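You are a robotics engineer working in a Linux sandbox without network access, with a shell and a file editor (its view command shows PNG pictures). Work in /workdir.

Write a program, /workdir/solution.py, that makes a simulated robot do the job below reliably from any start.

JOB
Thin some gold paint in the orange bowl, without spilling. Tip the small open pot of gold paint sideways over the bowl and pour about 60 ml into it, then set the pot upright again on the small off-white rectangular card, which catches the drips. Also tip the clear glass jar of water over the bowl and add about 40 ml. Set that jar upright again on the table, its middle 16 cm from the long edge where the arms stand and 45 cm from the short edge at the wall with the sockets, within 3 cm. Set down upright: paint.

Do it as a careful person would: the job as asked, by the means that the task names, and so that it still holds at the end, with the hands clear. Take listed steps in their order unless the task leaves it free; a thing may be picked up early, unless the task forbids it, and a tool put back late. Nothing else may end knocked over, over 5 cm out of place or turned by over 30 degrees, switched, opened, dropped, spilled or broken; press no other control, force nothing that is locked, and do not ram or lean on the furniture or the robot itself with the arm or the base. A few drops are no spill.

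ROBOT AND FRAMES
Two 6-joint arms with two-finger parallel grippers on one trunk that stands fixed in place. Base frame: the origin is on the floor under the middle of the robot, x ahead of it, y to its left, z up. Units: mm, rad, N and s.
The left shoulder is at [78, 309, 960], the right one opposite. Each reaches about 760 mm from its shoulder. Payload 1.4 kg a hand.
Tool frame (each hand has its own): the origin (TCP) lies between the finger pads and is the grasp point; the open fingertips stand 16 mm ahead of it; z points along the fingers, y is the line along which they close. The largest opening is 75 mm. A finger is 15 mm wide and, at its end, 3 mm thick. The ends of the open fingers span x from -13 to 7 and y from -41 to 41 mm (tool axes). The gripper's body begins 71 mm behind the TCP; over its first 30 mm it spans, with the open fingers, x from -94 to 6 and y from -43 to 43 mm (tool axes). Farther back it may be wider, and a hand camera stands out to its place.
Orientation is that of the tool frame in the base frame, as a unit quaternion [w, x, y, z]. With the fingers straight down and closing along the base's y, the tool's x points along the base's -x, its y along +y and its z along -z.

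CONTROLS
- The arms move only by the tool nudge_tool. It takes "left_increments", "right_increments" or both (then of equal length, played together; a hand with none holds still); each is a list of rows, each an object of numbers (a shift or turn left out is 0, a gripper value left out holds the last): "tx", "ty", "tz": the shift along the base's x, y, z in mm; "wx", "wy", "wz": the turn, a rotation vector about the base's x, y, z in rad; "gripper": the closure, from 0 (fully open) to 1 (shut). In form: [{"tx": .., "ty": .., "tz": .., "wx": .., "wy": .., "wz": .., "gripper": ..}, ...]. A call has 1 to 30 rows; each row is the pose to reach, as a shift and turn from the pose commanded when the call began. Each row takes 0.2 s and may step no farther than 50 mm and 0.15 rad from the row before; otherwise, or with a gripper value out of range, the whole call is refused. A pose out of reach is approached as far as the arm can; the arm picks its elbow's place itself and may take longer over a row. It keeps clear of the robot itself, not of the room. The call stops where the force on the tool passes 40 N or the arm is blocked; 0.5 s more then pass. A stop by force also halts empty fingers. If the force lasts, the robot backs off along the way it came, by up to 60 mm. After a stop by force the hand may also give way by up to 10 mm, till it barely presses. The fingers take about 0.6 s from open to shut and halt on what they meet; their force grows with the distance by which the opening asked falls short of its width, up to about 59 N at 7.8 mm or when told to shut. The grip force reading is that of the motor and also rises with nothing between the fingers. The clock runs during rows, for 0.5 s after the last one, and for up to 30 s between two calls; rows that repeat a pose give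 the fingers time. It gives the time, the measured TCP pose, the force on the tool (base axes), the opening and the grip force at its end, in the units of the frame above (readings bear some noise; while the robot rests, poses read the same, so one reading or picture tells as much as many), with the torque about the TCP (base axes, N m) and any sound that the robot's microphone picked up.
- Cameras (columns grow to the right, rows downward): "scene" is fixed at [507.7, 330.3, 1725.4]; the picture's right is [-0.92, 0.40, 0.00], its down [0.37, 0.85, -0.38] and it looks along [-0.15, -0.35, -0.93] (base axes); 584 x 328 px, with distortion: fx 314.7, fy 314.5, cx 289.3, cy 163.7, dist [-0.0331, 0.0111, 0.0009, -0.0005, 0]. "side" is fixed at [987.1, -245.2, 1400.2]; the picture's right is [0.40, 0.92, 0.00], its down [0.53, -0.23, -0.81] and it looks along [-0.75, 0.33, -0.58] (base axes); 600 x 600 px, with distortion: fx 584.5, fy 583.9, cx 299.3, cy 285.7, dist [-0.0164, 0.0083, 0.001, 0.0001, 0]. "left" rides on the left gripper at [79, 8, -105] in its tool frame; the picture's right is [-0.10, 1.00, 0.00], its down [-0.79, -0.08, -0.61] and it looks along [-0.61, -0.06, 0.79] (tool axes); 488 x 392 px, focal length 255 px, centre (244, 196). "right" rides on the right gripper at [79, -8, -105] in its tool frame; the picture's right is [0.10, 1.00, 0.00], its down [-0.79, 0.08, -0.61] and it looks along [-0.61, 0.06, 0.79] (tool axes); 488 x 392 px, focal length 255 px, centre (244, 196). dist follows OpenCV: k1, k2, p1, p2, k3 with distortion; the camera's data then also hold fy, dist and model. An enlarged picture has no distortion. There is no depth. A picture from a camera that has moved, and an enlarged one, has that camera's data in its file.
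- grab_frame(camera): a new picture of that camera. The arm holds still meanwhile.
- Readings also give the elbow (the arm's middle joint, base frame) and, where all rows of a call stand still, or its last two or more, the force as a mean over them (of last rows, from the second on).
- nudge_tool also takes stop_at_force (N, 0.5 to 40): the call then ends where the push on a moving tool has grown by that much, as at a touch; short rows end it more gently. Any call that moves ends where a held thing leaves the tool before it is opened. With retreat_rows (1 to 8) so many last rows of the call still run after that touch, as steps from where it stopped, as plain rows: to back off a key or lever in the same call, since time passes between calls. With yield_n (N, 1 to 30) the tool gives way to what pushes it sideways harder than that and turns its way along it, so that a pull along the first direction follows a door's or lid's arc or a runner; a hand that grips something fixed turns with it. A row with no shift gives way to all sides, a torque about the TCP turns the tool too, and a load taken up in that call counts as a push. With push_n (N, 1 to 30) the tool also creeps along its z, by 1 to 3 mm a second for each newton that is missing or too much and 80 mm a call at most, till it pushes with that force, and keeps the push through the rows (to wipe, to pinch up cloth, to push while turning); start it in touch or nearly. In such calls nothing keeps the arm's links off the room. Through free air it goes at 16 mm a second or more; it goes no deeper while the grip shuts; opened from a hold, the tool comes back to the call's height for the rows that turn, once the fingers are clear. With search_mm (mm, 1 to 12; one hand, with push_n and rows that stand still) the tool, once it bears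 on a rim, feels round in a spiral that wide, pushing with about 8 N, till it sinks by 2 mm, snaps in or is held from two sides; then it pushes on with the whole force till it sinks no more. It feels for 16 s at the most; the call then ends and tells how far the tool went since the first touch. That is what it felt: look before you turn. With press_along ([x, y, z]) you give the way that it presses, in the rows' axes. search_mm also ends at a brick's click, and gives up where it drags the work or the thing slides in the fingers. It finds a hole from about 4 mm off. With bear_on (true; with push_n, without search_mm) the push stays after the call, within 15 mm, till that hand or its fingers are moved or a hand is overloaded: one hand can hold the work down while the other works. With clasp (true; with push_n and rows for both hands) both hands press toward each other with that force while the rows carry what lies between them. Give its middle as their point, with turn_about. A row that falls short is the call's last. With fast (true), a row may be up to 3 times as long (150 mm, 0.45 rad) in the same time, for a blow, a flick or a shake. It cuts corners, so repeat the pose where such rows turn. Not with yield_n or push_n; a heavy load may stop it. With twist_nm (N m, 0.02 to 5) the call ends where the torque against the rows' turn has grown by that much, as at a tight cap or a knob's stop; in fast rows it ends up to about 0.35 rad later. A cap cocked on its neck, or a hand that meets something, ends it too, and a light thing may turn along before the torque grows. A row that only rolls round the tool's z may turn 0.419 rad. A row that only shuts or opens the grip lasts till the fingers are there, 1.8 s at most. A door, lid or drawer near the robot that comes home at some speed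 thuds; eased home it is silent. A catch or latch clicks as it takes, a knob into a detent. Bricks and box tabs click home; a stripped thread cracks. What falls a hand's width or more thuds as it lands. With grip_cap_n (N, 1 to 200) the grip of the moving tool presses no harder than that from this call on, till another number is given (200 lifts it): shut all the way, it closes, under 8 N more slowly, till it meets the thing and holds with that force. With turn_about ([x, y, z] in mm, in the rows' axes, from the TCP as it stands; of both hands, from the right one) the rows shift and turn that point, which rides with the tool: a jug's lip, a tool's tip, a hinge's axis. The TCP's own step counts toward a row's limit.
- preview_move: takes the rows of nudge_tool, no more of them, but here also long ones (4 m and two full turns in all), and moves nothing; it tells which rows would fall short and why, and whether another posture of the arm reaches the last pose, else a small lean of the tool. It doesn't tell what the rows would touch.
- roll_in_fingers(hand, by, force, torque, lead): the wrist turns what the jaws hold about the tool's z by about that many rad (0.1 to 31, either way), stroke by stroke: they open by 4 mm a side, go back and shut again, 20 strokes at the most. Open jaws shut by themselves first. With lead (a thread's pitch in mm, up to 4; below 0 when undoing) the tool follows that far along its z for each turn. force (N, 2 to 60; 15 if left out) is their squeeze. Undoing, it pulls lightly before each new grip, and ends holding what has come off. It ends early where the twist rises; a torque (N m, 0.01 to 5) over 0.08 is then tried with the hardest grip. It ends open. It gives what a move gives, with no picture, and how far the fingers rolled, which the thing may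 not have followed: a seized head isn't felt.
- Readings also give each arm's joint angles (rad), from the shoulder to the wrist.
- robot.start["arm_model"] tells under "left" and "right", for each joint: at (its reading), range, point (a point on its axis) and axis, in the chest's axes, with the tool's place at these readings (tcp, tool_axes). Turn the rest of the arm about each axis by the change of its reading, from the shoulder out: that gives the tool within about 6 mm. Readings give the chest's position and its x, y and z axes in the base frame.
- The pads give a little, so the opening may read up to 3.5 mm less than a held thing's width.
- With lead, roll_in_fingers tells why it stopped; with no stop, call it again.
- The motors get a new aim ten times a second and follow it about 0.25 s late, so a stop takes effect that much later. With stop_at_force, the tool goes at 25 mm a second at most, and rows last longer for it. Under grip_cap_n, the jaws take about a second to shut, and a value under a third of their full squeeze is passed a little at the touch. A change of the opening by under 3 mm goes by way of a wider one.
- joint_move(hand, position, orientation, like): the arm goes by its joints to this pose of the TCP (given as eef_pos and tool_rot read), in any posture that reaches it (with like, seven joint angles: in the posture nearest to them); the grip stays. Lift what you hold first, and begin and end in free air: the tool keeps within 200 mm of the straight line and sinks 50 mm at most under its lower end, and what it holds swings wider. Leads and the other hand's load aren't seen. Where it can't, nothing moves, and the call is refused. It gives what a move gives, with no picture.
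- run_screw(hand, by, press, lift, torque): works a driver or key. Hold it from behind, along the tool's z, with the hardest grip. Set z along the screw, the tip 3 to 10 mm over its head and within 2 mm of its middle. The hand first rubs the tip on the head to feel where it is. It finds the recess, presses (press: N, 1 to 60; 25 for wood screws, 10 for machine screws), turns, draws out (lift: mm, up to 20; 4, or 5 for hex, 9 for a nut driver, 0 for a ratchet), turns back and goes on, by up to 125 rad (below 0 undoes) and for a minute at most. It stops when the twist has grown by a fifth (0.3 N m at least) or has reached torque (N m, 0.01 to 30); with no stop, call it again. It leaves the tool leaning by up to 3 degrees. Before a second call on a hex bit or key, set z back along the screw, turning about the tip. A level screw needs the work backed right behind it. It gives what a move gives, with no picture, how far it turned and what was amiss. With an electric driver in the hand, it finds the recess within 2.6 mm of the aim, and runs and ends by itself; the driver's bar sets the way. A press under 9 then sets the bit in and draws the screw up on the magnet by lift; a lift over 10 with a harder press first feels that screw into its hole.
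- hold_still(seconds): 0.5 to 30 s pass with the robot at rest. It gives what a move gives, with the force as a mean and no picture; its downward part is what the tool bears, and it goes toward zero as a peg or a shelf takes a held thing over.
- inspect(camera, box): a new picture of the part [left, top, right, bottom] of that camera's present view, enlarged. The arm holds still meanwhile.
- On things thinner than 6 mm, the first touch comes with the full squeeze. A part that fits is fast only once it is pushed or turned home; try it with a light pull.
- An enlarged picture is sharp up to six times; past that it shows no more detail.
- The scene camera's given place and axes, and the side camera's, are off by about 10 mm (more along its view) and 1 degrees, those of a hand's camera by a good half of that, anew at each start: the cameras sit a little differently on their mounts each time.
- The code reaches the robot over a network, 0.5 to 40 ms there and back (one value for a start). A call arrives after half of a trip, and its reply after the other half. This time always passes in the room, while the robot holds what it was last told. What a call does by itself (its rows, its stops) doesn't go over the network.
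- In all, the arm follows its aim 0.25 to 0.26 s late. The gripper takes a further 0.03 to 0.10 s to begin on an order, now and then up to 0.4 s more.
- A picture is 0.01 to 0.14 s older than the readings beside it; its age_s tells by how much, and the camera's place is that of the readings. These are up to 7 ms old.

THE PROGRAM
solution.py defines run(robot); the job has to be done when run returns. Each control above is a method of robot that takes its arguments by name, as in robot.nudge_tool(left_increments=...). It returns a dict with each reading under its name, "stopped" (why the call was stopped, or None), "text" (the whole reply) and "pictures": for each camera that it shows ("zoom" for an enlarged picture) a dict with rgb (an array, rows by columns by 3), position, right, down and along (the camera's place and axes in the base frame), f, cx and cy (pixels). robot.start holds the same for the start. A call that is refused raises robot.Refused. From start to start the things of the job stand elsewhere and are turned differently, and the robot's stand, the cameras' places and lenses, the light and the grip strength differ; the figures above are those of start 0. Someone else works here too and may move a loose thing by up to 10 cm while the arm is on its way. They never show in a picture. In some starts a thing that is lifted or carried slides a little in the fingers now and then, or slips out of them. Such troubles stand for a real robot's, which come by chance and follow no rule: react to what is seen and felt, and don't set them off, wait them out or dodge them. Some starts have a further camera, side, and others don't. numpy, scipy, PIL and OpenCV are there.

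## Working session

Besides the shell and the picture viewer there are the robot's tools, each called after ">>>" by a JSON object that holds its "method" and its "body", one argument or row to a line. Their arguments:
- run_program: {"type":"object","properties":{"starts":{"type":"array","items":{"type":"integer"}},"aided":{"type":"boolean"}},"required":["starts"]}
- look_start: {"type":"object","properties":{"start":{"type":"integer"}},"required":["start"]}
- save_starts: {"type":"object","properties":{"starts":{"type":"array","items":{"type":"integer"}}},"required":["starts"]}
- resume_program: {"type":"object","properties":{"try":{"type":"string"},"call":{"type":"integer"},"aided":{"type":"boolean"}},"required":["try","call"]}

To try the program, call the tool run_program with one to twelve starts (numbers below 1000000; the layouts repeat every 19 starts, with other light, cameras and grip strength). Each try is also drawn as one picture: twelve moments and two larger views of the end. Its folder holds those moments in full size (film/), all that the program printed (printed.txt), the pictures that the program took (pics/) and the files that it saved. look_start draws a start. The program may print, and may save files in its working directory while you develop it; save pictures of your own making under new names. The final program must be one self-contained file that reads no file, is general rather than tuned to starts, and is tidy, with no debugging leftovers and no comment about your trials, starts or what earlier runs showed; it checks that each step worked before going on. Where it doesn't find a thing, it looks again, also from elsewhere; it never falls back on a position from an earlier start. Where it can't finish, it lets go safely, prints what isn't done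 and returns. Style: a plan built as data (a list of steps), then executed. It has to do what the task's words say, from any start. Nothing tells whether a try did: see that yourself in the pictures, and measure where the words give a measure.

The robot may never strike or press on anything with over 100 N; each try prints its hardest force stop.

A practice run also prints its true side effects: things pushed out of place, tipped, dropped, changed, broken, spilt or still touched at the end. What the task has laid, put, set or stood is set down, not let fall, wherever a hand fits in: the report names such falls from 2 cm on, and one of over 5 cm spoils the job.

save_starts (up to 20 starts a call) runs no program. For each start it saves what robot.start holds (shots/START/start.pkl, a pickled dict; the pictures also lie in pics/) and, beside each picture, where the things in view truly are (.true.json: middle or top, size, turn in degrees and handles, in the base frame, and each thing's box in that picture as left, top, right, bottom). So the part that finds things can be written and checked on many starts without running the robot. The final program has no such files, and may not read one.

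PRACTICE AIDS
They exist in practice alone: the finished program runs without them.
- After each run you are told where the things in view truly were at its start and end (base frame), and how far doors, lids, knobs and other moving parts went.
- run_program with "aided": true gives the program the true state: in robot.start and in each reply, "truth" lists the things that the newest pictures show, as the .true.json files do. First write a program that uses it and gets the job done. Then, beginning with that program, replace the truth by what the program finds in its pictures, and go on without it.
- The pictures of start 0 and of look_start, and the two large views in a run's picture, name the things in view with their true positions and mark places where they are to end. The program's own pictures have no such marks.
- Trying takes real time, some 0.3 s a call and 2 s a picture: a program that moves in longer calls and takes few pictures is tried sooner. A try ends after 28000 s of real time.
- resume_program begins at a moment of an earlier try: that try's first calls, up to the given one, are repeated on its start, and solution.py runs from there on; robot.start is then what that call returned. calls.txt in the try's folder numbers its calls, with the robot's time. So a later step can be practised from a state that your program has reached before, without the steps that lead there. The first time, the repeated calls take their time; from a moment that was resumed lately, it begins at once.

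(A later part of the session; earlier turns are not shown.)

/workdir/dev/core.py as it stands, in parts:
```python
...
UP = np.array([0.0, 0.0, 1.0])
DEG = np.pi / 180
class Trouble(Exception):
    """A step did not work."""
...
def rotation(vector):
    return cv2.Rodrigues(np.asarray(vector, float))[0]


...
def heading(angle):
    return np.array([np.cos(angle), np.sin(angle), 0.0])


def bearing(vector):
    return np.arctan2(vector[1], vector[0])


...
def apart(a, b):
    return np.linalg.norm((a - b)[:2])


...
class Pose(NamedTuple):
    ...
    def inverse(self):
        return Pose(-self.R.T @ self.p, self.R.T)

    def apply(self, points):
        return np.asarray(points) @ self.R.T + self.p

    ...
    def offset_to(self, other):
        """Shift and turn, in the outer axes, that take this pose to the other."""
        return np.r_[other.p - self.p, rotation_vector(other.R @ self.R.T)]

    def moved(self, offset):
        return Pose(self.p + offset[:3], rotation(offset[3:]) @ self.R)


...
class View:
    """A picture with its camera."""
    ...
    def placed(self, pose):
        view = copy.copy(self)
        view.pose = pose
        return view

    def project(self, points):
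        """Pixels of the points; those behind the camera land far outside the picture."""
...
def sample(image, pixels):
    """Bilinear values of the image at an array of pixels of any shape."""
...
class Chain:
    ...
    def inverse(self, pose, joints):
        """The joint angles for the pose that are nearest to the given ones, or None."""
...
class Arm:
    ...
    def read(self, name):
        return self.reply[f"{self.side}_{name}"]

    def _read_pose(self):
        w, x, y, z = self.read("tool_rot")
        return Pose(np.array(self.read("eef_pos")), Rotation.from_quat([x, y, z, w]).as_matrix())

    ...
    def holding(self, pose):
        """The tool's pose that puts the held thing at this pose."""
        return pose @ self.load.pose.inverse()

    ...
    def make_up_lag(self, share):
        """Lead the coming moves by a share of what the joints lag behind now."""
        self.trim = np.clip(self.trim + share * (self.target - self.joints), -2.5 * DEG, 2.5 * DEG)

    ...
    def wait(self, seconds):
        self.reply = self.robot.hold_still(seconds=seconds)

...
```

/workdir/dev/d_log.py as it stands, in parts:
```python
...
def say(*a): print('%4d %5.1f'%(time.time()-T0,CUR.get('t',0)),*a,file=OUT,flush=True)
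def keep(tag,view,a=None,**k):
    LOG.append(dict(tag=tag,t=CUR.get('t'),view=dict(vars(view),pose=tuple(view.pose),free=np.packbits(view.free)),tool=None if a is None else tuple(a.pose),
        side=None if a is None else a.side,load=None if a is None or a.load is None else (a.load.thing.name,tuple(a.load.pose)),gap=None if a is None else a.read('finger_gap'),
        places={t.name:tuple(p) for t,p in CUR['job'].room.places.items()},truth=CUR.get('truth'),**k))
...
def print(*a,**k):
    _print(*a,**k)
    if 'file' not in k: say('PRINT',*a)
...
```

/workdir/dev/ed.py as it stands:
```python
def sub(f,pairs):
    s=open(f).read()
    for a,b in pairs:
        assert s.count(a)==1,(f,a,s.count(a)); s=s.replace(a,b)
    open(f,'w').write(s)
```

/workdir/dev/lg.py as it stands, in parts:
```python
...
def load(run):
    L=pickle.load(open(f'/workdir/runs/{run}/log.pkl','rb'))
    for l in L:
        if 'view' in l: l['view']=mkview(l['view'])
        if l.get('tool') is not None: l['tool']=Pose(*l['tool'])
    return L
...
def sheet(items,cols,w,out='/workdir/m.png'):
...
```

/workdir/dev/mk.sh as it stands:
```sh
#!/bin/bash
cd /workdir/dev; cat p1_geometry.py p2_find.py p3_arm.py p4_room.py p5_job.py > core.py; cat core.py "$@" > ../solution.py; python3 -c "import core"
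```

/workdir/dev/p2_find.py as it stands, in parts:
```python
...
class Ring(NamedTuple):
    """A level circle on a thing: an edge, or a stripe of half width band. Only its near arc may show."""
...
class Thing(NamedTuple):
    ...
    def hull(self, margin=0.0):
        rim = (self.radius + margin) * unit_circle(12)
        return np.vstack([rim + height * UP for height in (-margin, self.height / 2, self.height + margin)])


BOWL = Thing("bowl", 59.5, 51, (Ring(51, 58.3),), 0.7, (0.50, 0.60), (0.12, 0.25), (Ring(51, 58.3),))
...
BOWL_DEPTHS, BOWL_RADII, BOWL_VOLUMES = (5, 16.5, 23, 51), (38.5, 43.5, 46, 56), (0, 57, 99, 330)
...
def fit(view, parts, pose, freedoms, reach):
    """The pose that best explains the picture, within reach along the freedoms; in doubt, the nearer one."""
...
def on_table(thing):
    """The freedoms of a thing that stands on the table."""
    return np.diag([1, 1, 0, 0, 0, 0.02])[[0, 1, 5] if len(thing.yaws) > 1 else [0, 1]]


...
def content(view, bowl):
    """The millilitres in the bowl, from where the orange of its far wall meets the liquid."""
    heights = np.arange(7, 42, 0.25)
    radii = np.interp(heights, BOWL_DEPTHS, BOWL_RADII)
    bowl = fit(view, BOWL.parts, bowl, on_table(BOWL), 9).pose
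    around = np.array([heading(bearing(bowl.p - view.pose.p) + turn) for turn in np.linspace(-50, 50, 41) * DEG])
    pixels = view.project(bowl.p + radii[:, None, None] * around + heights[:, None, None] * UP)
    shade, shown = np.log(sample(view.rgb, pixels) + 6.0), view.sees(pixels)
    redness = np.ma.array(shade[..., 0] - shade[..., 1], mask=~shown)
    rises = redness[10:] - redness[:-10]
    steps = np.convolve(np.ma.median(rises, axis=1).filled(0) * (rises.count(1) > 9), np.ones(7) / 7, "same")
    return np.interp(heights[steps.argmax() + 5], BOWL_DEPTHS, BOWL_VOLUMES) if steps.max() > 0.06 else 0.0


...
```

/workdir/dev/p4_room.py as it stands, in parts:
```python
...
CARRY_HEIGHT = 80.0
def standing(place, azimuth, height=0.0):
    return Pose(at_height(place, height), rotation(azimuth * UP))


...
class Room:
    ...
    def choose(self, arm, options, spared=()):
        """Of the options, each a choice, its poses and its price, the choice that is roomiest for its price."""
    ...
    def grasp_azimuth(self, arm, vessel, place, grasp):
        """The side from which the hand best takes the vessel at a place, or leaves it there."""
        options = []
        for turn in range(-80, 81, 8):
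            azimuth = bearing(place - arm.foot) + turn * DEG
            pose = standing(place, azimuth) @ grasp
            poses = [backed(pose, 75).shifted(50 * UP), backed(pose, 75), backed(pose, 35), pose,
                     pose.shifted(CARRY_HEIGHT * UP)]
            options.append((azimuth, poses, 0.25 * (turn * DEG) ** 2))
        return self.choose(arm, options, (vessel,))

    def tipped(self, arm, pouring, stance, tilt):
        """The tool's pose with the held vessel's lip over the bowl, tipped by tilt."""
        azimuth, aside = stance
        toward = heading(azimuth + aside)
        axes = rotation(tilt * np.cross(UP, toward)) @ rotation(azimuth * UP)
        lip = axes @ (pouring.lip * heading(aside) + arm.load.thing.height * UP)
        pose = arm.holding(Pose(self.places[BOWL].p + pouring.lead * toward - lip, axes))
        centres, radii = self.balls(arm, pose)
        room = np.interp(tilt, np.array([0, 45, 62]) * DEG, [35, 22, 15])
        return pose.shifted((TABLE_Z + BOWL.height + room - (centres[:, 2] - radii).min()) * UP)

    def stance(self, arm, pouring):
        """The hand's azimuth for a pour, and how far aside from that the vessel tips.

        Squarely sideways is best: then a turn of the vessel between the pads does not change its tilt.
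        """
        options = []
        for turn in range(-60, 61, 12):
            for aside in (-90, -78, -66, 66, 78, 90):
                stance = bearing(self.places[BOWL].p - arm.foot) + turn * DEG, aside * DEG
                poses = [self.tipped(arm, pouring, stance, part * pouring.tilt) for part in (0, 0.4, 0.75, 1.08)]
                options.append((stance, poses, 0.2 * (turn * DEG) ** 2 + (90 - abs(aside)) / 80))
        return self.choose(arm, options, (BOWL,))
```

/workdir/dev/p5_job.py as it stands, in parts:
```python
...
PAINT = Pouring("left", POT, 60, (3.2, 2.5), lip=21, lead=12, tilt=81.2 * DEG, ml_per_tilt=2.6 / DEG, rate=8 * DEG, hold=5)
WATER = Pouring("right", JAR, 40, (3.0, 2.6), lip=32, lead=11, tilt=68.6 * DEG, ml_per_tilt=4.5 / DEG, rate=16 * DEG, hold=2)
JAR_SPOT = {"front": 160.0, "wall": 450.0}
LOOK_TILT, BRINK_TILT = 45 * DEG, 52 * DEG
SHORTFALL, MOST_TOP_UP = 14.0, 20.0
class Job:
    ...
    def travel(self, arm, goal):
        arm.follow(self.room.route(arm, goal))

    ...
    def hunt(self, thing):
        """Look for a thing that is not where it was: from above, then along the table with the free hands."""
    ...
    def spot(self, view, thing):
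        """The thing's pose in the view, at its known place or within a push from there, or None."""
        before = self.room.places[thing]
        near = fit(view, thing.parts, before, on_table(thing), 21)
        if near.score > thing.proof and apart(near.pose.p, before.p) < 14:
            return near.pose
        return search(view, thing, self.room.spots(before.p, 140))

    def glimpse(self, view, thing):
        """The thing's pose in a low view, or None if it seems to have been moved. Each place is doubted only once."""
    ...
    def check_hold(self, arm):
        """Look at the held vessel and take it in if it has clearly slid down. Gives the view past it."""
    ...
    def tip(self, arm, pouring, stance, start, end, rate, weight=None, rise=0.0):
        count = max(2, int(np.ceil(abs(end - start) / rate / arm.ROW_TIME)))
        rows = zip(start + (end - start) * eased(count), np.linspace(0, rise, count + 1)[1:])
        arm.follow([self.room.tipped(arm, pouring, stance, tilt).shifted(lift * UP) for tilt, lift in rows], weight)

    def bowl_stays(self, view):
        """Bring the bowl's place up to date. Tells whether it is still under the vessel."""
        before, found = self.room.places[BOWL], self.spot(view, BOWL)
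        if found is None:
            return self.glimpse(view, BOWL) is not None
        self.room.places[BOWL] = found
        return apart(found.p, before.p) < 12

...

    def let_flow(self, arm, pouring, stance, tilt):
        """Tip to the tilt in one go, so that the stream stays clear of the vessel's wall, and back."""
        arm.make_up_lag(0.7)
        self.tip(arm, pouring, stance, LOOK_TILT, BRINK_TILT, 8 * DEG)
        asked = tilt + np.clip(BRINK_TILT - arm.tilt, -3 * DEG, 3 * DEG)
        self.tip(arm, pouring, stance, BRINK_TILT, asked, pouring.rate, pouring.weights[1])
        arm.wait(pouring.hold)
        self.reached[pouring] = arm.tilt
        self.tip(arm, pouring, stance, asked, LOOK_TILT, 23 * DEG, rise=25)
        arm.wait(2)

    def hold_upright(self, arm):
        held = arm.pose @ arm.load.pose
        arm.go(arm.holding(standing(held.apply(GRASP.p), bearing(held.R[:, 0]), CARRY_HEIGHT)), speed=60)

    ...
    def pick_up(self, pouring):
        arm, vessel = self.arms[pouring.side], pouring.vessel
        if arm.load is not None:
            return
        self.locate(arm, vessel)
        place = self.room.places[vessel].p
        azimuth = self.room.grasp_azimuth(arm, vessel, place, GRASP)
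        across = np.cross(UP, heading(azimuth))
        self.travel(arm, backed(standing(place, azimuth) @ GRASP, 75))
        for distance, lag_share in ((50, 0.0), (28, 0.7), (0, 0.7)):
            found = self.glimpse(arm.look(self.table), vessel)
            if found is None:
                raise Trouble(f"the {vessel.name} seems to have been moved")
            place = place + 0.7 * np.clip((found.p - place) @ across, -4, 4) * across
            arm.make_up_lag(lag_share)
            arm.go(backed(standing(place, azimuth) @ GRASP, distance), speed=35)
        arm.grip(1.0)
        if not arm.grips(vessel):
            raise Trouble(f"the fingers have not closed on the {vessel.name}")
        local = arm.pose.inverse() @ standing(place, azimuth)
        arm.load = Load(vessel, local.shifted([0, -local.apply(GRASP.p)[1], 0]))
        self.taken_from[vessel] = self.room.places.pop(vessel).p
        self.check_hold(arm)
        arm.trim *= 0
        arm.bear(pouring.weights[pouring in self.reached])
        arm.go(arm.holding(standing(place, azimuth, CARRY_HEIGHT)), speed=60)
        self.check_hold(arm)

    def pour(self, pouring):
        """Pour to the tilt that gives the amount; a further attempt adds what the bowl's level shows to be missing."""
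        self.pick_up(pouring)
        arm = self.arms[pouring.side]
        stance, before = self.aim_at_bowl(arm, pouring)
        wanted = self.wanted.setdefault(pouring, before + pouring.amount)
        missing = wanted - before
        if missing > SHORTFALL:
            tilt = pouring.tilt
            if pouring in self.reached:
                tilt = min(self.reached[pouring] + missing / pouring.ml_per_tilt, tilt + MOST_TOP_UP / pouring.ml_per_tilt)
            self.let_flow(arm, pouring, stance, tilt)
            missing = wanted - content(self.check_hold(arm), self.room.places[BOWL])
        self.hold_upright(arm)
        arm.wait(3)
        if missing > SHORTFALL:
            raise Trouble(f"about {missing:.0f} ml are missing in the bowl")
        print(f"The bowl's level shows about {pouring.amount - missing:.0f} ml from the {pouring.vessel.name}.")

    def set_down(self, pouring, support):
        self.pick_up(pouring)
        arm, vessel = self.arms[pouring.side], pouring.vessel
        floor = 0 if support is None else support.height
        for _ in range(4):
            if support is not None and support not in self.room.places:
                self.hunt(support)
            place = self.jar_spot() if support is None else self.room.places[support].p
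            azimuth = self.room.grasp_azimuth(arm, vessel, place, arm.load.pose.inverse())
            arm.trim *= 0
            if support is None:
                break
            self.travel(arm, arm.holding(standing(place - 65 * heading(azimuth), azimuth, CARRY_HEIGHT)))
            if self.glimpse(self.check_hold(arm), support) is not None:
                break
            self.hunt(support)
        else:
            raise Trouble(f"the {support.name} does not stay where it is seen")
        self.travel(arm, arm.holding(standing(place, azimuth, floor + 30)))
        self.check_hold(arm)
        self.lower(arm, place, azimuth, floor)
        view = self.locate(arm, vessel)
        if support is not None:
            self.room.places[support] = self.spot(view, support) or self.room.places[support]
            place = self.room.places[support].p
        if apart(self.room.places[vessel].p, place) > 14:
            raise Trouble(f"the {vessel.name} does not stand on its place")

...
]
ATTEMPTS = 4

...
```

View /workdir/m.png

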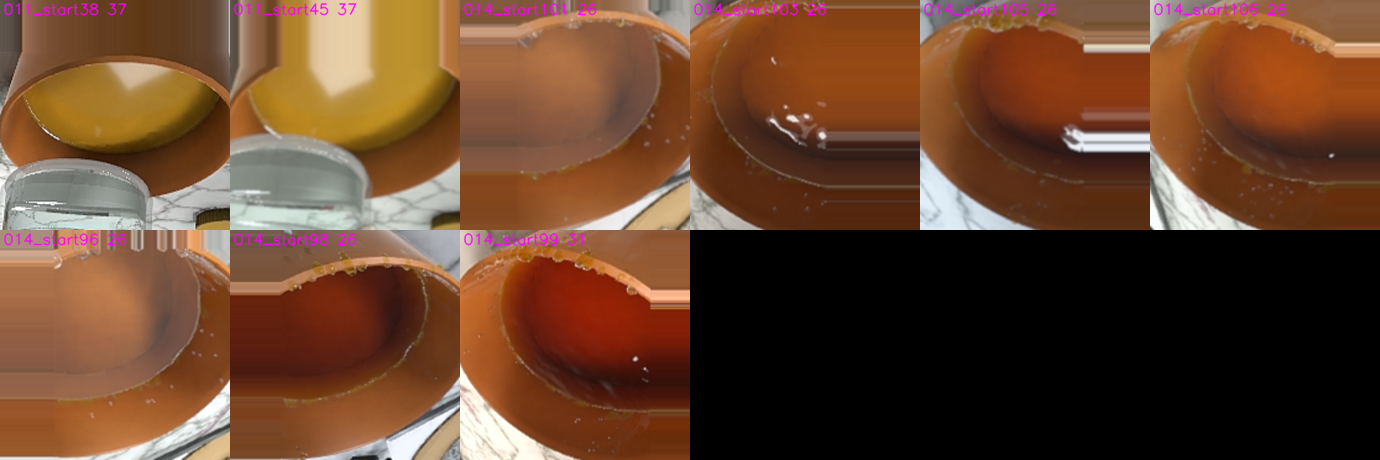

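```bash
cd /workdir/dev; rm -f held.pkl; cat > e1.py <<'E'
from ed import sub
sub('p4_room.py',[
('''        return self.choose(arm, options, (vessel,))
''','''        beneath = [thing for thing, pose in self.places.items() if apart(pose.p, place) < thing.radius / 2]
        return self.choose(arm, options, (vessel, *beneath))

    def beside_bowl(self, arm):
        """A pose with the held vessel upright, from which the hand's camera sees the whole bowl."""
        bowl, options = self.places[BOWL].p, []
        for turn in range(-48, 49, 16):
            for side in (-1, 1):
                azimuth = bearing(bowl - arm.foot) + turn * DEG
                pose = arm.holding(standing(bowl + rotation(azimuth * UP) @ [-40, 95 * side, 0], azimuth, CARRY_HEIGHT))
                way = arm.pose.offset_to(pose)
                options.append((pose, [pose], np.linalg.norm(way[:3]) / 1500 + np.linalg.norm(way[3:]) / 6))
        return self.choose(arm, options)
'''),
('[35, 22, 15]','[30, 22, 15]'),
('''        Squarely sideways is best: then a turn of the vessel between the pads does not change its tilt.
''','''        The farther aside, the easier the reach, but the nearer the stream comes to the lower finger.
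'''),
('for aside in (-90, -78, -66, 66, 78, 90):','for aside in (-45, 45, -54, 54, -63, 63, -72, 72):'),
('(90 - abs(aside)) / 80','(abs(aside) - 45) ** 2 / 700'),
])
sub('p2_find.py',[
('''    bowl = fit(view, BOWL.parts, bowl, on_table(BOWL), 9).pose
''',''),
])
s=open('p5_job.py').read()
a=s.index('    def bowl_stays'); b=s.index('    def let_flow')
s=s[:a]+'''    def check_bowl(self, view):
        """Bring the bowl's place up to date. It must not have been moved."""
        found = self.spot(view, BOWL) or self.glimpse(view, BOWL)
        before = self.room.places.pop(BOWL)
        if found is not None:
            self.room.places[BOWL] = found
        if found is None or apart(found.p, before.p) > 14:
            raise Trouble("the bowl seems to have been moved")

    def gauge(self, arm):
        """The millilitres in the bowl, seen past the held vessel."""
        if BOWL not in self.room.places:
            self.hunt(BOWL)
        self.travel(arm, self.room.beside_bowl(arm))
        view = self.check_hold(arm)
        self.check_bowl(view)
        return content(view, self.room.places[BOWL])

    def aim_at_bowl(self, arm, pouring):
        """Hold the vessel over the bowl, tipped as far as it stays dry. Gives the stance."""
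        stance = self.room.stance(arm, pouring)
        self.travel(arm, self.room.tipped(arm, pouring, stance, 0))
        arm.make_up_lag(0.5)
        self.tip(arm, pouring, stance, 0, LOOK_TILT, 18 * DEG)
        self.check_bowl(self.check_hold(arm))
        return stance

'''+s[b:]
a=s.index('    def pour(self'); b=s.index('    def set_down')
s=s[:a]+'''    def pour(self, pouring):
        """Pour to the tilt that gives the amount; a further attempt adds what the bowl's level shows to be missing."""
        self.pick_up(pouring)
        arm = self.arms[pouring.side]
        level = self.gauge(arm)
        missing = self.wanted.setdefault(pouring, level + pouring.amount) - level
        if missing > SHORTFALL:
            tilt = pouring.tilt
            if pouring in self.reached:
                tilt = min(self.reached[pouring] + missing / pouring.ml_per_tilt, tilt + MOST_TOP_UP / pouring.ml_per_tilt)
            self.let_flow(arm, pouring, self.aim_at_bowl(arm, pouring), tilt)
            missing = self.wanted[pouring] - self.gauge(arm)
        print(f"The bowl's level shows about {pouring.amount - missing:.0f} ml from the {pouring.vessel.name}.")

'''+s[b:]
open('p5_job.py','w').write(s)
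sub('p5_job.py',[
('''rise=25)
        arm.wait(2)
''','''rise=25)
        arm.wait(2)
        self.hold_upright(arm)
        arm.wait(3)
'''),
('self.taken_from[vessel] = self.room.places.pop(vessel).p','self.taken_from.setdefault(vessel, self.room.places.pop(vessel).p)'),
('ATTEMPTS = 4','ATTEMPTS = 6'),
('tilt=68.6 * DEG','tilt=69.1 * DEG'),
])
E
python3 e1.py
cat > x_content.py <<'E'
_content=content
def content(view,bowl):
    r=_content(view,bowl); say('  CONTENT %.1f'%r)
    j=CUR['job']; a=[a for a in j.arms.values() if a.load is not None][0]
    px=view.project(bowl.apply(BOWL.hull())); lo=np.maximum(px.min(0)-4,0); hi=np.minimum(px.max(0)+4,view.size)
    z=j.robot.inspect(camera=a.side,box=np.r_[lo,hi].astype(int).tolist())['pictures']['zoom']
    raw=a._read_pose()@a.lens
    zv=View(z); say('  zoom',zv.size,zv.f,raw.offset_to(zv.pose))
    keep('zoom',zv.placed(view.pose@raw.inverse()@zv.pose),a)
    return r
E
./mk.sh d_log.py x_content.py
```

```text
(no output)
```

>>> {"method": "run_program", "body": {
  "starts": [114,117,122,126,130,132],
  "aided": true
}}

```text
start 114: the program ran to its end; ended at 244 s after 104 calls; force stops 0; side effects: none; picture: runs/015_start114/film.png
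truly, at the start (base frame, mm): poster paint jar middle [506.0, 75.0, 793.0], turned 27.0 degrees; bead bowl middle [372.0, -78.0, 775.0], turned 0.0 degrees; cardboard gift tag middle [535.0, 270.0, 751.0], turned -113.0 degrees; rinsing jar middle [373.0, -270.0, 795.0], turned -104.0 degrees; craft table front top [445.0, 20.0, 750.0], turned -90.0 degrees; lid middle [380.0, 170.0, 757.0], turned -90.0 degrees; glue gun stand middle [693.0, -193.0, 766.0], turned to -0.0 degrees (shut 0.0, open 135.0)
truly, at the end (base frame, mm): poster paint jar middle [533.0, 271.0, 795.0], turned 46.0 degrees; bead bowl middle [372.0, -78.0, 775.0], turned 0.0 degrees; cardboard gift tag middle [535.0, 270.0, 751.0], turned -113.0 degrees; rinsing jar middle [490.0, -278.0, 795.0], turned -152.0 degrees; craft table front top [445.0, 20.0, 750.0], turned -90.0 degrees
truly, parts that move: glue gun stand turns from 0 (shut) to 135 (open) degrees: -0 at the start, -0 to -0 on the way, -0 at the end; glue gun trigger turns from 0 (shut) to 16 (open) degrees: -0 at the start, -0 to -0 on the way, -0 at the end; socket switch turns from 0 (shut) to 16 (open) degrees: 0 at the start, 0 to 0 on the way, 0 at the end; glue gun switch slides from 0 (shut) to 9 (open) mm: -0 at the start, -0 to -0 on the way, -0 at the end
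The bowl's level shows about 62 ml from the paint pot.
The bowl's level shows about 19 ml from the water jar.
Done.

start 117: the program ran to its end; ended at 248 s after 105 calls; force stops 0; side effects: none; picture: runs/015_start117/film.png
truly, at the start (base frame, mm): poster paint jar middle [504.0, 88.0, 793.0], turned 29.0 degrees; bead bowl middle [514.0, -149.0, 775.0], turned 27.0 degrees; cardboard gift tag middle [543.0, 256.0, 751.0], turned 110.0 degrees; rinsing jar middle [382.0, -245.0, 795.0], turned -88.0 degrees; craft table front top [445.0, 20.0, 750.0], turned -90.0 degrees; lid middle [380.0, 170.0, 757.0], turned -90.0 degrees
truly, at the end (base frame, mm): poster paint jar middle [545.0, 255.0, 795.0], turned 43.0 degrees; bead bowl middle [514.0, -149.0, 775.0], turned 27.0 degrees; cardboard gift tag middle [543.0, 256.0, 751.0], turned 110.0 degrees; rinsing jar middle [484.0, -275.0, 795.0], turned -102.0 degrees; craft table front top [445.0, 20.0, 750.0], turned -90.0 degrees; lid middle [380.0, 170.0, 757.0], turned -90.0 degrees
truly, parts that move: glue gun stand turns from 0 (shut) to 135 (open) degrees: -0 at the start, -0 to -0 on the way, -0 at the end; socket switch turns from 0 (shut) to 16 (open) degrees: 0 at the start, 0 to 0 on the way, 0 at the end; glue gun trigger turns from 0 (shut) to 16 (open) degrees: -0 at the start, -0 to -0 on the way, -0 at the end; glue gun switch slides from 0 (shut) to 9 (open) mm: -0 at the start, -0 to -0 on the way, -0 at the end
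The bowl's level shows about 70 ml from the paint pot.
The bowl's level shows about 18 ml from the water jar.
Done.

start 122: the program ran to its end; ended at 243 s after 104 calls; force stops 0; side effects: none; picture: runs/015_start122/film.png
truly, at the start (base frame, mm): poster paint jar middle [471.0, 97.0, 793.0], turned -179.0 degrees; bead bowl middle [325.0, -58.0, 775.0], turned -77.0 degrees; cardboard gift tag middle [448.0, 259.0, 751.0], turned 61.0 degrees; rinsing jar middle [329.0, -213.0, 795.0], turned 155.0 degrees; craft table front top [395.0, 70.0, 750.0], turned -90.0 degrees; lid middle [330.0, 220.0, 757.0], turned -90.0 degrees; glue gun stand middle [643.0, -143.0, 766.0], turned to -0.0 degrees (shut 0.0, open 135.0); loaded glue stick middle [703.0, -237.0, 868.0], turned 124.0 degrees; plain cardboard petal middle [604.0, 575.0, 751.0], turned -76.0 degrees; glue gun middle [681.0, -204.0, 778.0], turned 124.0 degrees
truly, at the end (base frame, mm): poster paint jar middle [451.0, 257.0, 795.0], turned -171.0 degrees; bead bowl middle [325.0, -58.0, 775.0], turned -77.0 degrees; cardboard gift tag middle [449.0, 259.0, 751.0], turned 61.0 degrees; rinsing jar middle [431.0, -234.0, 795.0], turned 114.0 degrees; craft table front top [395.0, 70.0, 750.0], turned -90.0 degrees; socket switch middle [602.0, -658.0, 920.0], turned to 0.0 degrees (shut 0.0, open 16.0); lid middle [330.0, 220.0, 757.0], turned -90.0 degrees
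truly, parts that move: glue gun stand turns from 0 (shut) to 135 (open) degrees: -0 at the start, -0 to -0 on the way, -0 at the end; socket switch turns from 0 (shut) to 16 (open) degrees: 0 at the start, 0 to 0 on the way, 0 at the end; glue gun trigger turns from 0 (shut) to 16 (open) degrees: -0 at the start, -0 to -0 on the way, -0 at the end; glue gun switch slides from 0 (shut) to 9 (open) mm: -0 at the start, -0 to -0 on the way, -0 at the end
The bowl's level shows about 63 ml from the paint pot.
The bowl's level shows about 32 ml from the water jar.
Done.

start 126: the program ran to its end; ended at 295 s after 129 calls; force stops 0; side effects: none; picture: runs/015_start126/film.png
truly, at the start (base frame, mm): poster paint jar middle [497.0, 146.0, 793.0], turned 43.0 degrees; bead bowl middle [499.0, 17.0, 775.0], turned 103.0 degrees; cardboard gift tag middle [388.0, 380.0, 751.0], turned -124.0 degrees; rinsing jar middle [359.0, -168.0, 795.0], turned -95.0 degrees; craft table front top [395.0, 120.0, 750.0], turned -90.0 degrees; lid middle [330.0, 270.0, 757.0], turned -90.0 degrees
truly, at the end (base frame, mm): poster paint jar middle [385.0, 379.0, 795.0], turned 136.0 degrees; bead bowl middle [499.0, 17.0, 775.0], turned 103.0 degrees; cardboard gift tag middle [388.0, 380.0, 751.0], turned -124.0 degrees; rinsing jar middle [429.0, -185.0, 795.0], turned -121.0 degrees; craft table front top [395.0, 120.0, 750.0], turned -90.0 degrees; lid middle [330.0, 270.0, 757.0], turned -90.0 degrees; socket switch middle [602.0, -608.0, 920.0], turned to 0.0 degrees (shut 0.0, open 16.0); glue gun plug middle [690.0, -607.0, 920.0], turned 180.0 degrees
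truly, parts that move: socket switch turns from 0 (shut) to 16 (open) degrees: 0 at the start, 0 to 0 on the way, 0 at the end; glue gun trigger turns from 0 (shut) to 16 (open) degrees: -0 at the start, -0 to -0 on the way, -0 at the end; glue gun stand turns from 0 (shut) to 135 (open) degrees: -0 at the start, -0 to -0 on the way, -0 at the end; glue gun switch slides from 0 (shut) to 9 (open) mm: -0 at the start, -0 to -0 on the way, -0 at the end
The bowl's level shows about 67 ml from the paint pot.
The bowl's level shows about 5 ml from the water jar.
Trouble in the step 'set the water jar on its spot': the water jar does not stand on its place.
Done.

start 130: the program ran to its end; ended at 250 s after 105 calls; force stops 0; side effects: none; picture: runs/015_start130/film.png
truly, at the start (base frame, mm): poster paint jar middle [470.0, 69.0, 793.0], turned 108.0 degrees; bead bowl middle [570.0, -58.0, 775.0], turned 173.0 degrees; cardboard gift tag middle [522.0, 189.0, 751.0], turned -105.0 degrees; rinsing jar middle [388.0, -305.0, 795.0], turned -10.0 degrees; craft table front top [445.0, 70.0, 750.0], turned -90.0 degrees; lid middle [380.0, 220.0, 757.0], turned -90.0 degrees
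truly, at the end (base frame, mm): poster paint jar middle [524.0, 188.0, 795.0], turned 124.0 degrees; bead bowl middle [570.0, -58.0, 775.0], turned 173.0 degrees; cardboard gift tag middle [522.0, 189.0, 751.0], turned -105.0 degrees; rinsing jar middle [480.0, -234.0, 795.0], turned -32.0 degrees; craft table front top [445.0, 70.0, 750.0], turned -90.0 degrees; lid middle [380.0, 220.0, 757.0], turned -90.0 degrees; socket switch middle [652.0, -658.0, 920.0], turned to 0.0 degrees (shut 0.0, open 16.0)
truly, parts that move: socket switch turns from 0 (shut) to 16 (open) degrees: 0 at the start, 0 to 0 on the way, 0 at the end; glue gun switch slides from 0 (shut) to 9 (open) mm: -0 at the start, -0 to -0 on the way, -0 at the end; glue gun trigger turns from 0 (shut) to 16 (open) degrees: -0 at the start, -0 to -0 on the way, -0 at the end; glue gun stand turns from 0 (shut) to 135 (open) degrees: -0 at the start, -0 to -0 on the way, -0 at the end
The bowl's level shows about 67 ml from the paint pot.
The bowl's level shows about 26 ml from the water jar.
Done.

start 132: the program ran to its end; ended at 251 s after 105 calls; force stops 0; side effects: none; picture: runs/015_start132/film.png
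truly, at the start (base frame, mm): poster paint jar middle [456.0, 44.0, 793.0], turned 132.0 degrees; bead bowl middle [604.0, -28.0, 775.0], turned -73.0 degrees; cardboard gift tag middle [555.0, 307.0, 751.0], turned 92.0 degrees; rinsing jar middle [404.0, -247.0, 795.0], turned 121.0 degrees; craft table front top [495.0, 70.0, 750.0], turned -90.0 degrees; lid middle [430.0, 220.0, 757.0], turned -90.0 degrees
truly, at the end (base frame, mm): poster paint jar middle [558.0, 308.0, 795.0], turned 167.0 degrees; bead bowl middle [604.0, -28.0, 775.0], turned -73.0 degrees; cardboard gift tag middle [555.0, 307.0, 751.0], turned 92.0 degrees; rinsing jar middle [530.0, -231.0, 795.0], turned 97.0 degrees; craft table front top [495.0, 70.0, 750.0], turned -90.0 degrees; lid middle [430.0, 220.0, 757.0], turned -90.0 degrees
truly, parts that move: socket switch turns from 0 (shut) to 16 (open) degrees: 0 at the start, 0 to 0 on the way, 0 at the end; glue gun trigger turns from 0 (shut) to 16 (open) degrees: -0 at the start, -0 to -0 on the way, -0 at the end; glue gun stand turns from 0 (shut) to 135 (open) degrees: -0 at the start, -0 to -0 on the way, -0 at the end; glue gun switch slides from 0 (shut) to 9 (open) mm: -0 at the start, -0 to -0 on the way, -0 at the end
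The bowl's level shows about 60 ml from the paint pot.
The bowl's level shows about 27 ml from the water jar.
Done.
```

```bash
cd /workdir/dev; for r in ../runs/015_*; do echo $r; grep -h -E "stance|CONTENT|POURED|fit (spot|glimpse).*bowl|look.*aim_at" $r/log.txt | cut -c12-150; done; cat > t_z.py <<'E'
from lg import *
import sys
items=[]
for run in sys.argv[1:]:
    L=load(run)
    for i,l in enumerate(L):
        if l['tag']=='zoom': items.append((f'{run[9:]} {i}',l['view'].rgb.copy()))
sheet(items,4,380)
E
python3 t_z.py 015_start114 015_start117 015_start126 015_start132
```

```text
../runs/015_start114
  fit spot ['bowl'] 21 [-0.2  0.   0. ] 0.99
  fit spot ['bowl'] 21 [-0.8 -0.3  0. ] 0.92
  CONTENT 0.0
  stance [-74.6 -45. ] radial -51
look 13 pour>aim_at_bowl>check_hold 9 True gap 57.9 ves [389.4 -53.2 874.9] 43.6 [([387.0, -50.0, 875.0], 44)]
  fit spot ['bowl'] 21 [0.2 0.  0. ] 0.99
  POURED paint pot asked 81.2 got 81.2
  fit spot ['bowl'] 21 [0.4 0.  0. ] 0.98
  CONTENT 61.8
  fit spot ['bowl'] 21 [-3.2 -0.4  0. ] 0.98
  fit spot ['bowl'] 21 [ 1.5 -1.3  0. ] 0.97
  CONTENT 63.5
  stance [46.9 45. ] radial 35
look 28 pour>aim_at_bowl>check_hold 12 True gap 69.7 ves [ 372.9 -122.8  877.7] 43.4 [([372.0, -120.0, 876.0], 41)]
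  fit spot ['bowl'] 21 [ 0.6 -0.6  0. ] 0.76
  POURED water jar asked 69.1 got 68.7
  fit spot ['bowl'] 21 [1.7 2.  0. ] 0.76
  CONTENT 82.8
../runs/015_start117
  fit spot ['bowl'] 21 [0.4 0.4 0. ] 0.98
  fit spot ['bowl'] 21 [-0.5 -2.   0. ] 0.97
  CONTENT 0.0
  stance [-20.7  63. ] radial -45
look 13 pour>aim_at_bowl>check_hold 9 True gap 58.0 ves [ 492.4 -174.2  877.5] 43.5 [([490.0, -173.0, 877.0], 43)]
  fit spot ['bowl'] 21 [0.9 1.5 0. ] 0.97
  POURED paint pot asked 81.2 got 81.5
  fit spot ['bowl'] 21 [-2.4  3.2  0. ] 0.96
  CONTENT 69.9
  fit spot ['bowl'] 21 [ 0.9 -2.8  0. ] 0.99
  fit spot ['bowl'] 21 [ 3.  -3.9  0. ] 0.77
  CONTENT 58.6
  stance [29.8 45. ] radial 18
look 28 pour>aim_at_bowl>check_hold 12 True gap 69.7 ves [ 507.5 -191.4  879.9] 43.2 [([505.0, -190.0, 878.0], 40)]
  fit spot ['bowl'] 21 [-4.1  1.1  0. ] 0.97
  POURED water jar asked 69.1 got 68.7
  fit spot ['bowl'] 21 [2.  3.6 0. ] 0.97
  CONTENT 76.4
../runs/015_start122
  fit spot ['bowl'] 21 [0.  0.8 0. ] 0.98
  fit spot ['bowl'] 21 [-1.1  3.   0. ] 0.96
  CONTENT 0.0
  stance [-66.4 -45. ] radial -54
look 13 pour>aim_at_bowl>check_hold 9 True gap 58.5 ves [327.  -26.5 873.4] 43.4 [([336.0, -25.0, 872.0], 44)]
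  fit spot ['bowl'] 21 [ 0.4 -1.4  0. ] 0.96
  POURED paint pot asked 81.2 got 80.8
  fit spot ['bowl'] 21 [-0.8 -1.1  0. ] 0.95
  CONTENT 63.5
  fit spot ['bowl'] 21 [-0.8 -0.6  0. ] 0.98
  fit spot ['bowl'] 21 [ 1.9 -1.9  0. ] 0.98
  CONTENT 60.2
  stance [55.1 45. ] radial 43
look 28 pour>aim_at_bowl>check_hold 12 True gap 70.6 ves [ 321.6 -102.   878.9] 43.7 [([331.0, -100.0, 879.0], 44)]
  fit spot ['bowl'] 21 [-0.8  0.1  0. ] 0.89
  POURED water jar asked 69.1 got 69.0
  fit spot ['bowl'] 21 [ 0.4 -1.5  0. ] 0.98
  CONTENT 92.5
../runs/015_start126
  fit spot ['bowl'] 21 [-1.2  0.   0. ] 0.99
  fit spot ['bowl'] 21 [3.2 2.3 0. ] 0.92
  CONTENT 0.0
  stance [-7.6 45. ] radial -32
look 13 pour>aim_at_bowl>check_hold 9 True gap 58.2 ves [479.1   2.2 875.5] 43.4 [([474.0, -4.0, 876.0], 43)]
  fit spot ['bowl'] 21 [-2.4 -1.5  0. ] 0.99
  POURED paint pot asked 81.2 got 81.0
  fit spot ['bowl'] 21 [-2.3 -0.5  0. ] 0.92
  CONTENT 66.7
  fit spot ['bowl'] 21 [-0.6 -0.2  0. ] 0.96
  fit spot ['bowl'] 21 [ 0.1 -0.3  0. ] 0.88
  CONTENT 60.2
  stance [60.3 45. ] radial 36
look 28 pour>aim_at_bowl>check_hold 12 True gap 69.6 ves [511.  -15.8 880.4] 43.6 [([509.0, -21.0, 877.0], 41)]
  fit spot ['bowl'] 21 [ 1.1 -2.6  0. ] 0.97
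  POURED water jar asked 69.1 got 68.3
  fit spot ['bowl'] 21 [-0.4  0.6  0. ] 0.97
  CONTENT 65.1
../runs/015_start130
  fit spot ['bowl'] 21 [-3.   2.4  0. ] 0.93
  fit spot ['bowl'] 21 [2.1 2.  0. ] 0.96
  CONTENT 0.0
  stance [-83.1 -45. ] radial -35
look 13 pour>aim_at_bowl>check_hold 9 True gap 57.3 ves [580.  -21.7 868.8] 43.5 [([590.0, -24.0, 870.0], 43)]
  fit spot ['bowl'] 21 [ 1.  -4.1  0. ] 0.83
  POURED paint pot asked 81.2 got 80.9
  fit spot ['bowl'] 21 [-4.9  1.9  0. ] 0.9
  CONTENT 66.7
  fit spot ['bowl'] 21 [ 3.9 -0.8  0. ] 0.95
  fit spot ['bowl'] 21 [ 1.8 -3.2  0. ] 0.96
  CONTENT 61.8
  stance [49.9 45. ] radial 26
look 28 pour>aim_at_bowl>check_hold 12 True gap 70.6 ves [563.2 -97.9 879.9] 43.8 [([575.0, -103.0, 882.0], 44)]
  fit spot ['bowl'] 21 [-0.9  0.2  0. ] 0.95
  POURED water jar asked 69.1 got 68.7
  fit spot ['bowl'] 21 [0.9 1.  0. ] 0.91
  CONTENT 87.7
../runs/015_start132
  fit spot ['bowl'] 21 [-1.1  0.6  0. ] 0.98
  fit spot ['bowl'] 21 [-2.1  1.4  0. ] 0.95
  CONTENT 0.0
  stance [ 4.2 54. ] radial -32
look 13 pour>aim_at_bowl>check_hold 9 True gap 57.8 ves [573.  -58.3 869.4] 44.1 [([584.0, -57.0, 869.0], 44)]
  fit spot ['bowl'] 21 [ 1.9 -0.6  0. ] 0.98
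  POURED paint pot asked 81.2 got 81.0
  fit spot ['bowl'] 21 [ 0.6 -0.3  0. ] 0.92
  CONTENT 60.2
  fit spot ['bowl'] 21 [-2.6 -0.9  0. ] 0.97
  fit spot ['bowl'] 21 [2.4 0.  0. ] 0.97
  CONTENT 61.8
  stance [50.8 54. ] radial 27
look 28 pour>aim_at_bowl>check_hold 11 True gap 70.9 ves [604.1 -70.2 879.6] 43.7 [([615.0, -68.0, 879.0], 44)]
  fit spot ['bowl'] 21 [-1.1 -1.7  0. ] 0.97
  POURED water jar asked 69.1 got 68.9
  fit spot ['bowl'] 21 [1.2 2.2 0. ] 0.74
  CONTENT 89.3
```

View /workdir/m.png

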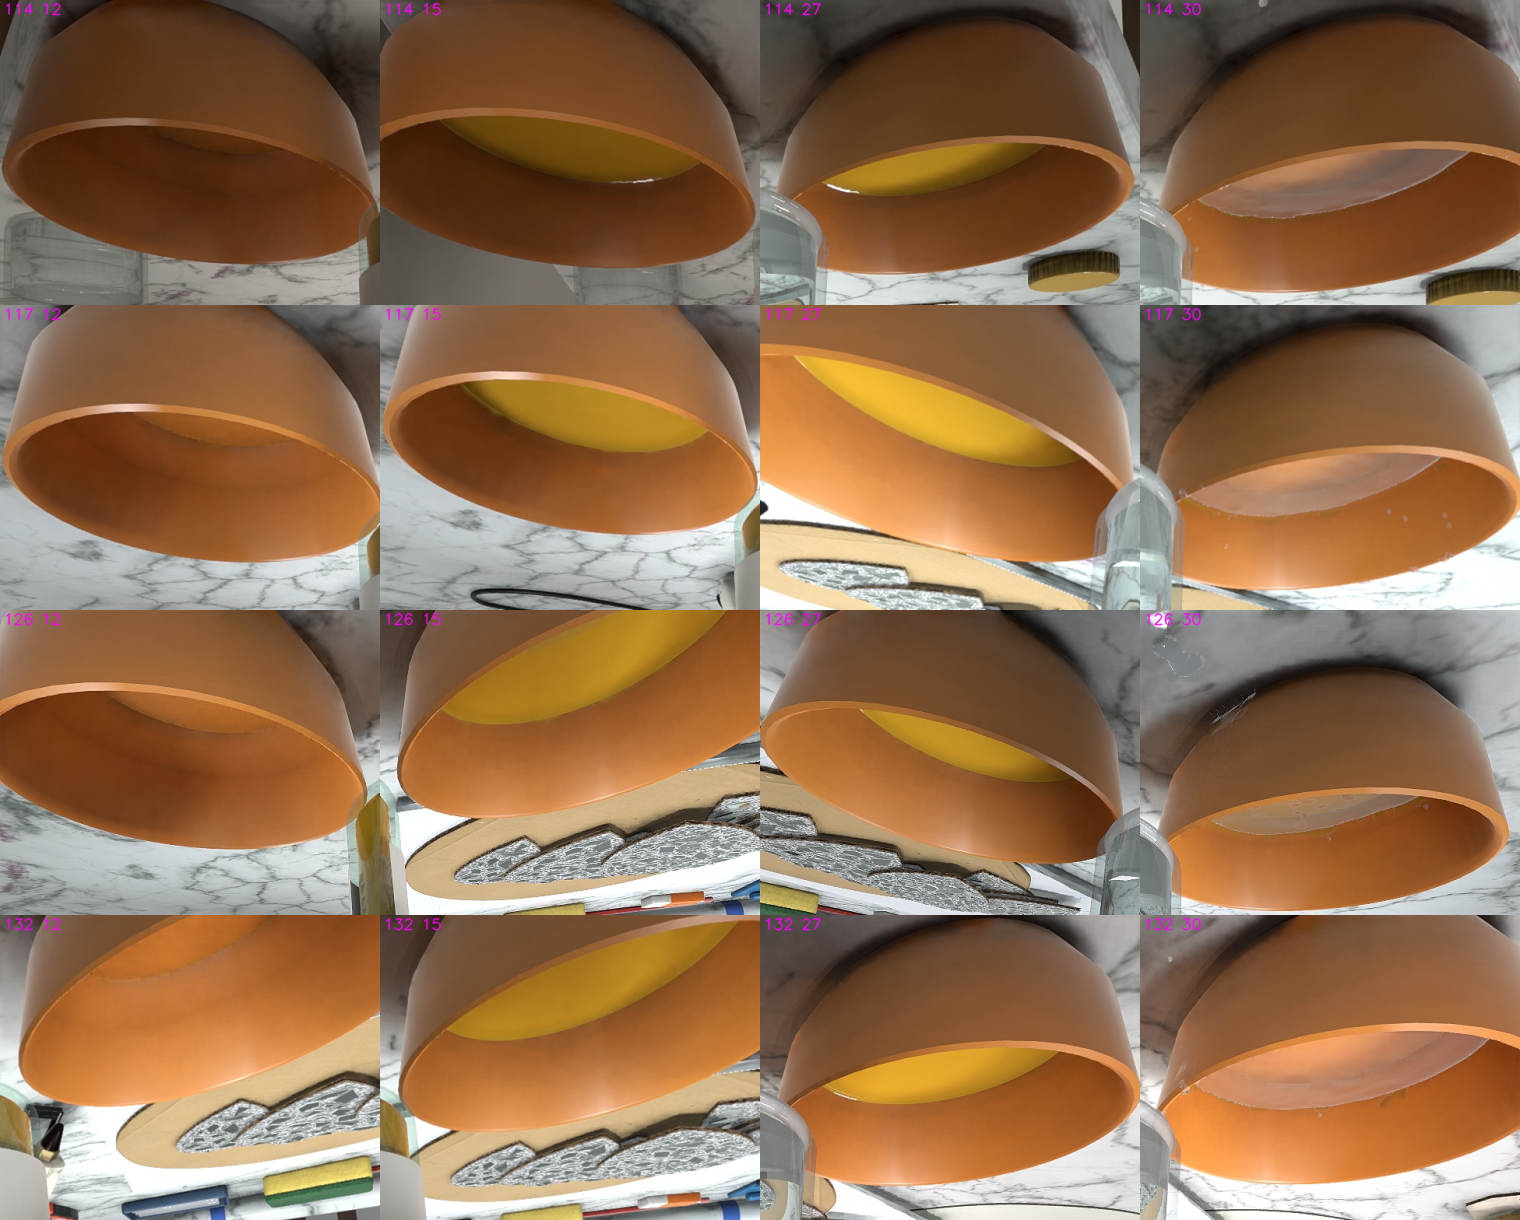

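```bash
cd /workdir/dev; grep -h zoom ../runs/015_start114/log.txt; cat > t_un.py <<'E'
from lg import *
import sys
items=[]
for run in sys.argv[1:]:
    L=load(run)
    for i,l in enumerate(L):
        if l['tag']!='zoom': continue
        v=l['view']; v.free=np.ones(v.rgb.shape[:2],bool); b=Pose(*l['places']['bowl'])
        s=fit(v,(Ring(51,59.5),),b,on_table(BOWL),4.5); s2=fit(v,(Ring(51,58.3,1.2),),b,on_table(BOWL),4.5)
        print(run,i,(s.pose.p-b.p).round(1),round(s.score,2),(s2.pose.p-b.p).round(1),round(s2.score,2))
        heights=np.arange(56,4,-0.25); radii=np.interp(heights,BOWL_DEPTHS,BOWL_RADII)
        around=np.array([heading(bearing(b.p-v.pose.p)+t) for t in np.linspace(-70,70,281)*DEG])
        im=sample(v.rgb,v.project(b.p+radii[:,None,None]*around+heights[:,None,None]*UP)).copy()
        for h in (51,23,16.5): im[int((56-h)*4),::8]=(0,255,255)
        items.append((f'{run[9:]} {i}',im))
sheet([it for k,it in enumerate(items) if k%4],3*2,270)
E
python3 t_un.py 015_start114 015_start117 015_start122 015_start126 015_start130 015_start132
```

```text
 277  89.1   zoom [488 392] 610.0 [-0.2  0.   0.1  0.   0.  -0. ]
 406 126.3   zoom [488 392] 634.9 [ 0.3  0.2 -0.3  0.  -0.  -0. ]
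 595 193.9   zoom [488 392] 625.4 [ 0.   0.6 -1.3  0.  -0.  -0. ]
 742 222.3   zoom [488 392] 651.6 [ 0.1 -0.  -0.7 -0.   0.  -0. ]
015_start114 12 [-1.3  3.4  0. ] 0.9 [-0.4 -1.9  0. ] 0.35
015_start114 15 [-0.7  3.6  0. ] 0.98 [1.5 3.2 0. ] 0.4
015_start114 27 [ 4.5 -4.1  0. ] 0.67 [1.1 3.3 0. ] 0.17
015_start114 30 [-4.3  0.   0. ] 0.61 [0.  2.4 0. ] 0.28
015_start117 12 [-1.1  3.2  0. ] 0.96 [-1.3  2.4  0. ] 0.48
015_start117 15 [ 0.6 -0.4  0. ] 0.98 [0.8 0.  0. ] 0.45
015_start117 27 [0.6 3.8 0. ] 0.84 [-3.1  1.8  0. ] 0.34
015_start117 30 [0.9 1.1 0. ] 0.67 [-1.4 -2.5  0. ] 0.09
015_start122 12 [-0.2 -0.9  0. ] 0.87 [ 0.  -4.1  0. ] 0.4
015_start122 15 [0.9 2.3 0. ] 0.87 [ 0.9 -1.8  0. ] 0.41
015_start122 27 [0.9 4.4 0. ] 0.76 [-0.6  5.9  0. ] 0.23
015_start122 30 [ 4.9 -2.1  0. ] 0.54 [-0.4 -3.2  0. ] 0.19
015_start126 12 [-3.3 -0.2  0. ] 0.97 [-3.  0.  0.] 0.53
015_start126 15 [1.6 1.3 0. ] 0.94 [2.9 0.9 0. ] 0.35
015_start126 27 [ 0.6 -0.5  0. ] 0.86 [-2.8 -1.3  0. ] 0.42
015_start126 30 [0.6 0.3 0. ] 0.75 [0.9 0.1 0. ] 0.3
015_start130 12 [3.5 1.1 0. ] 0.62 [ 0.6 -1.1  0. ] 0.37
015_start130 15 [-1.8 -0.3  0. ] 0.58 [0.6 0.3 0. ] 0.34
015_start130 27 [-0.7 -0.6  0. ] 0.57 [-0.9  1.7  0. ] 0.29
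015_start130 30 [ 3.4 -4.2  0. ] 0.67 [-1.5 -0.9  0. ] 0.32
015_start132 12 [ 0.2 -1.   0. ] 0.97 [ 4.5 -1.5  0. ] 0.42
015_start132 15 [-2.  -0.6  0. ] 0.96 [1.9 2.4 0. ] 0.38
015_start132 27 [-1.1 -2.4  0. ] 0.7 [-0.2  2.6  0. ] 0.18
015_start132 30 [-5.3 -2.3  0. ] 0.68 [-0.2  0.2  0. ] 0.25
```

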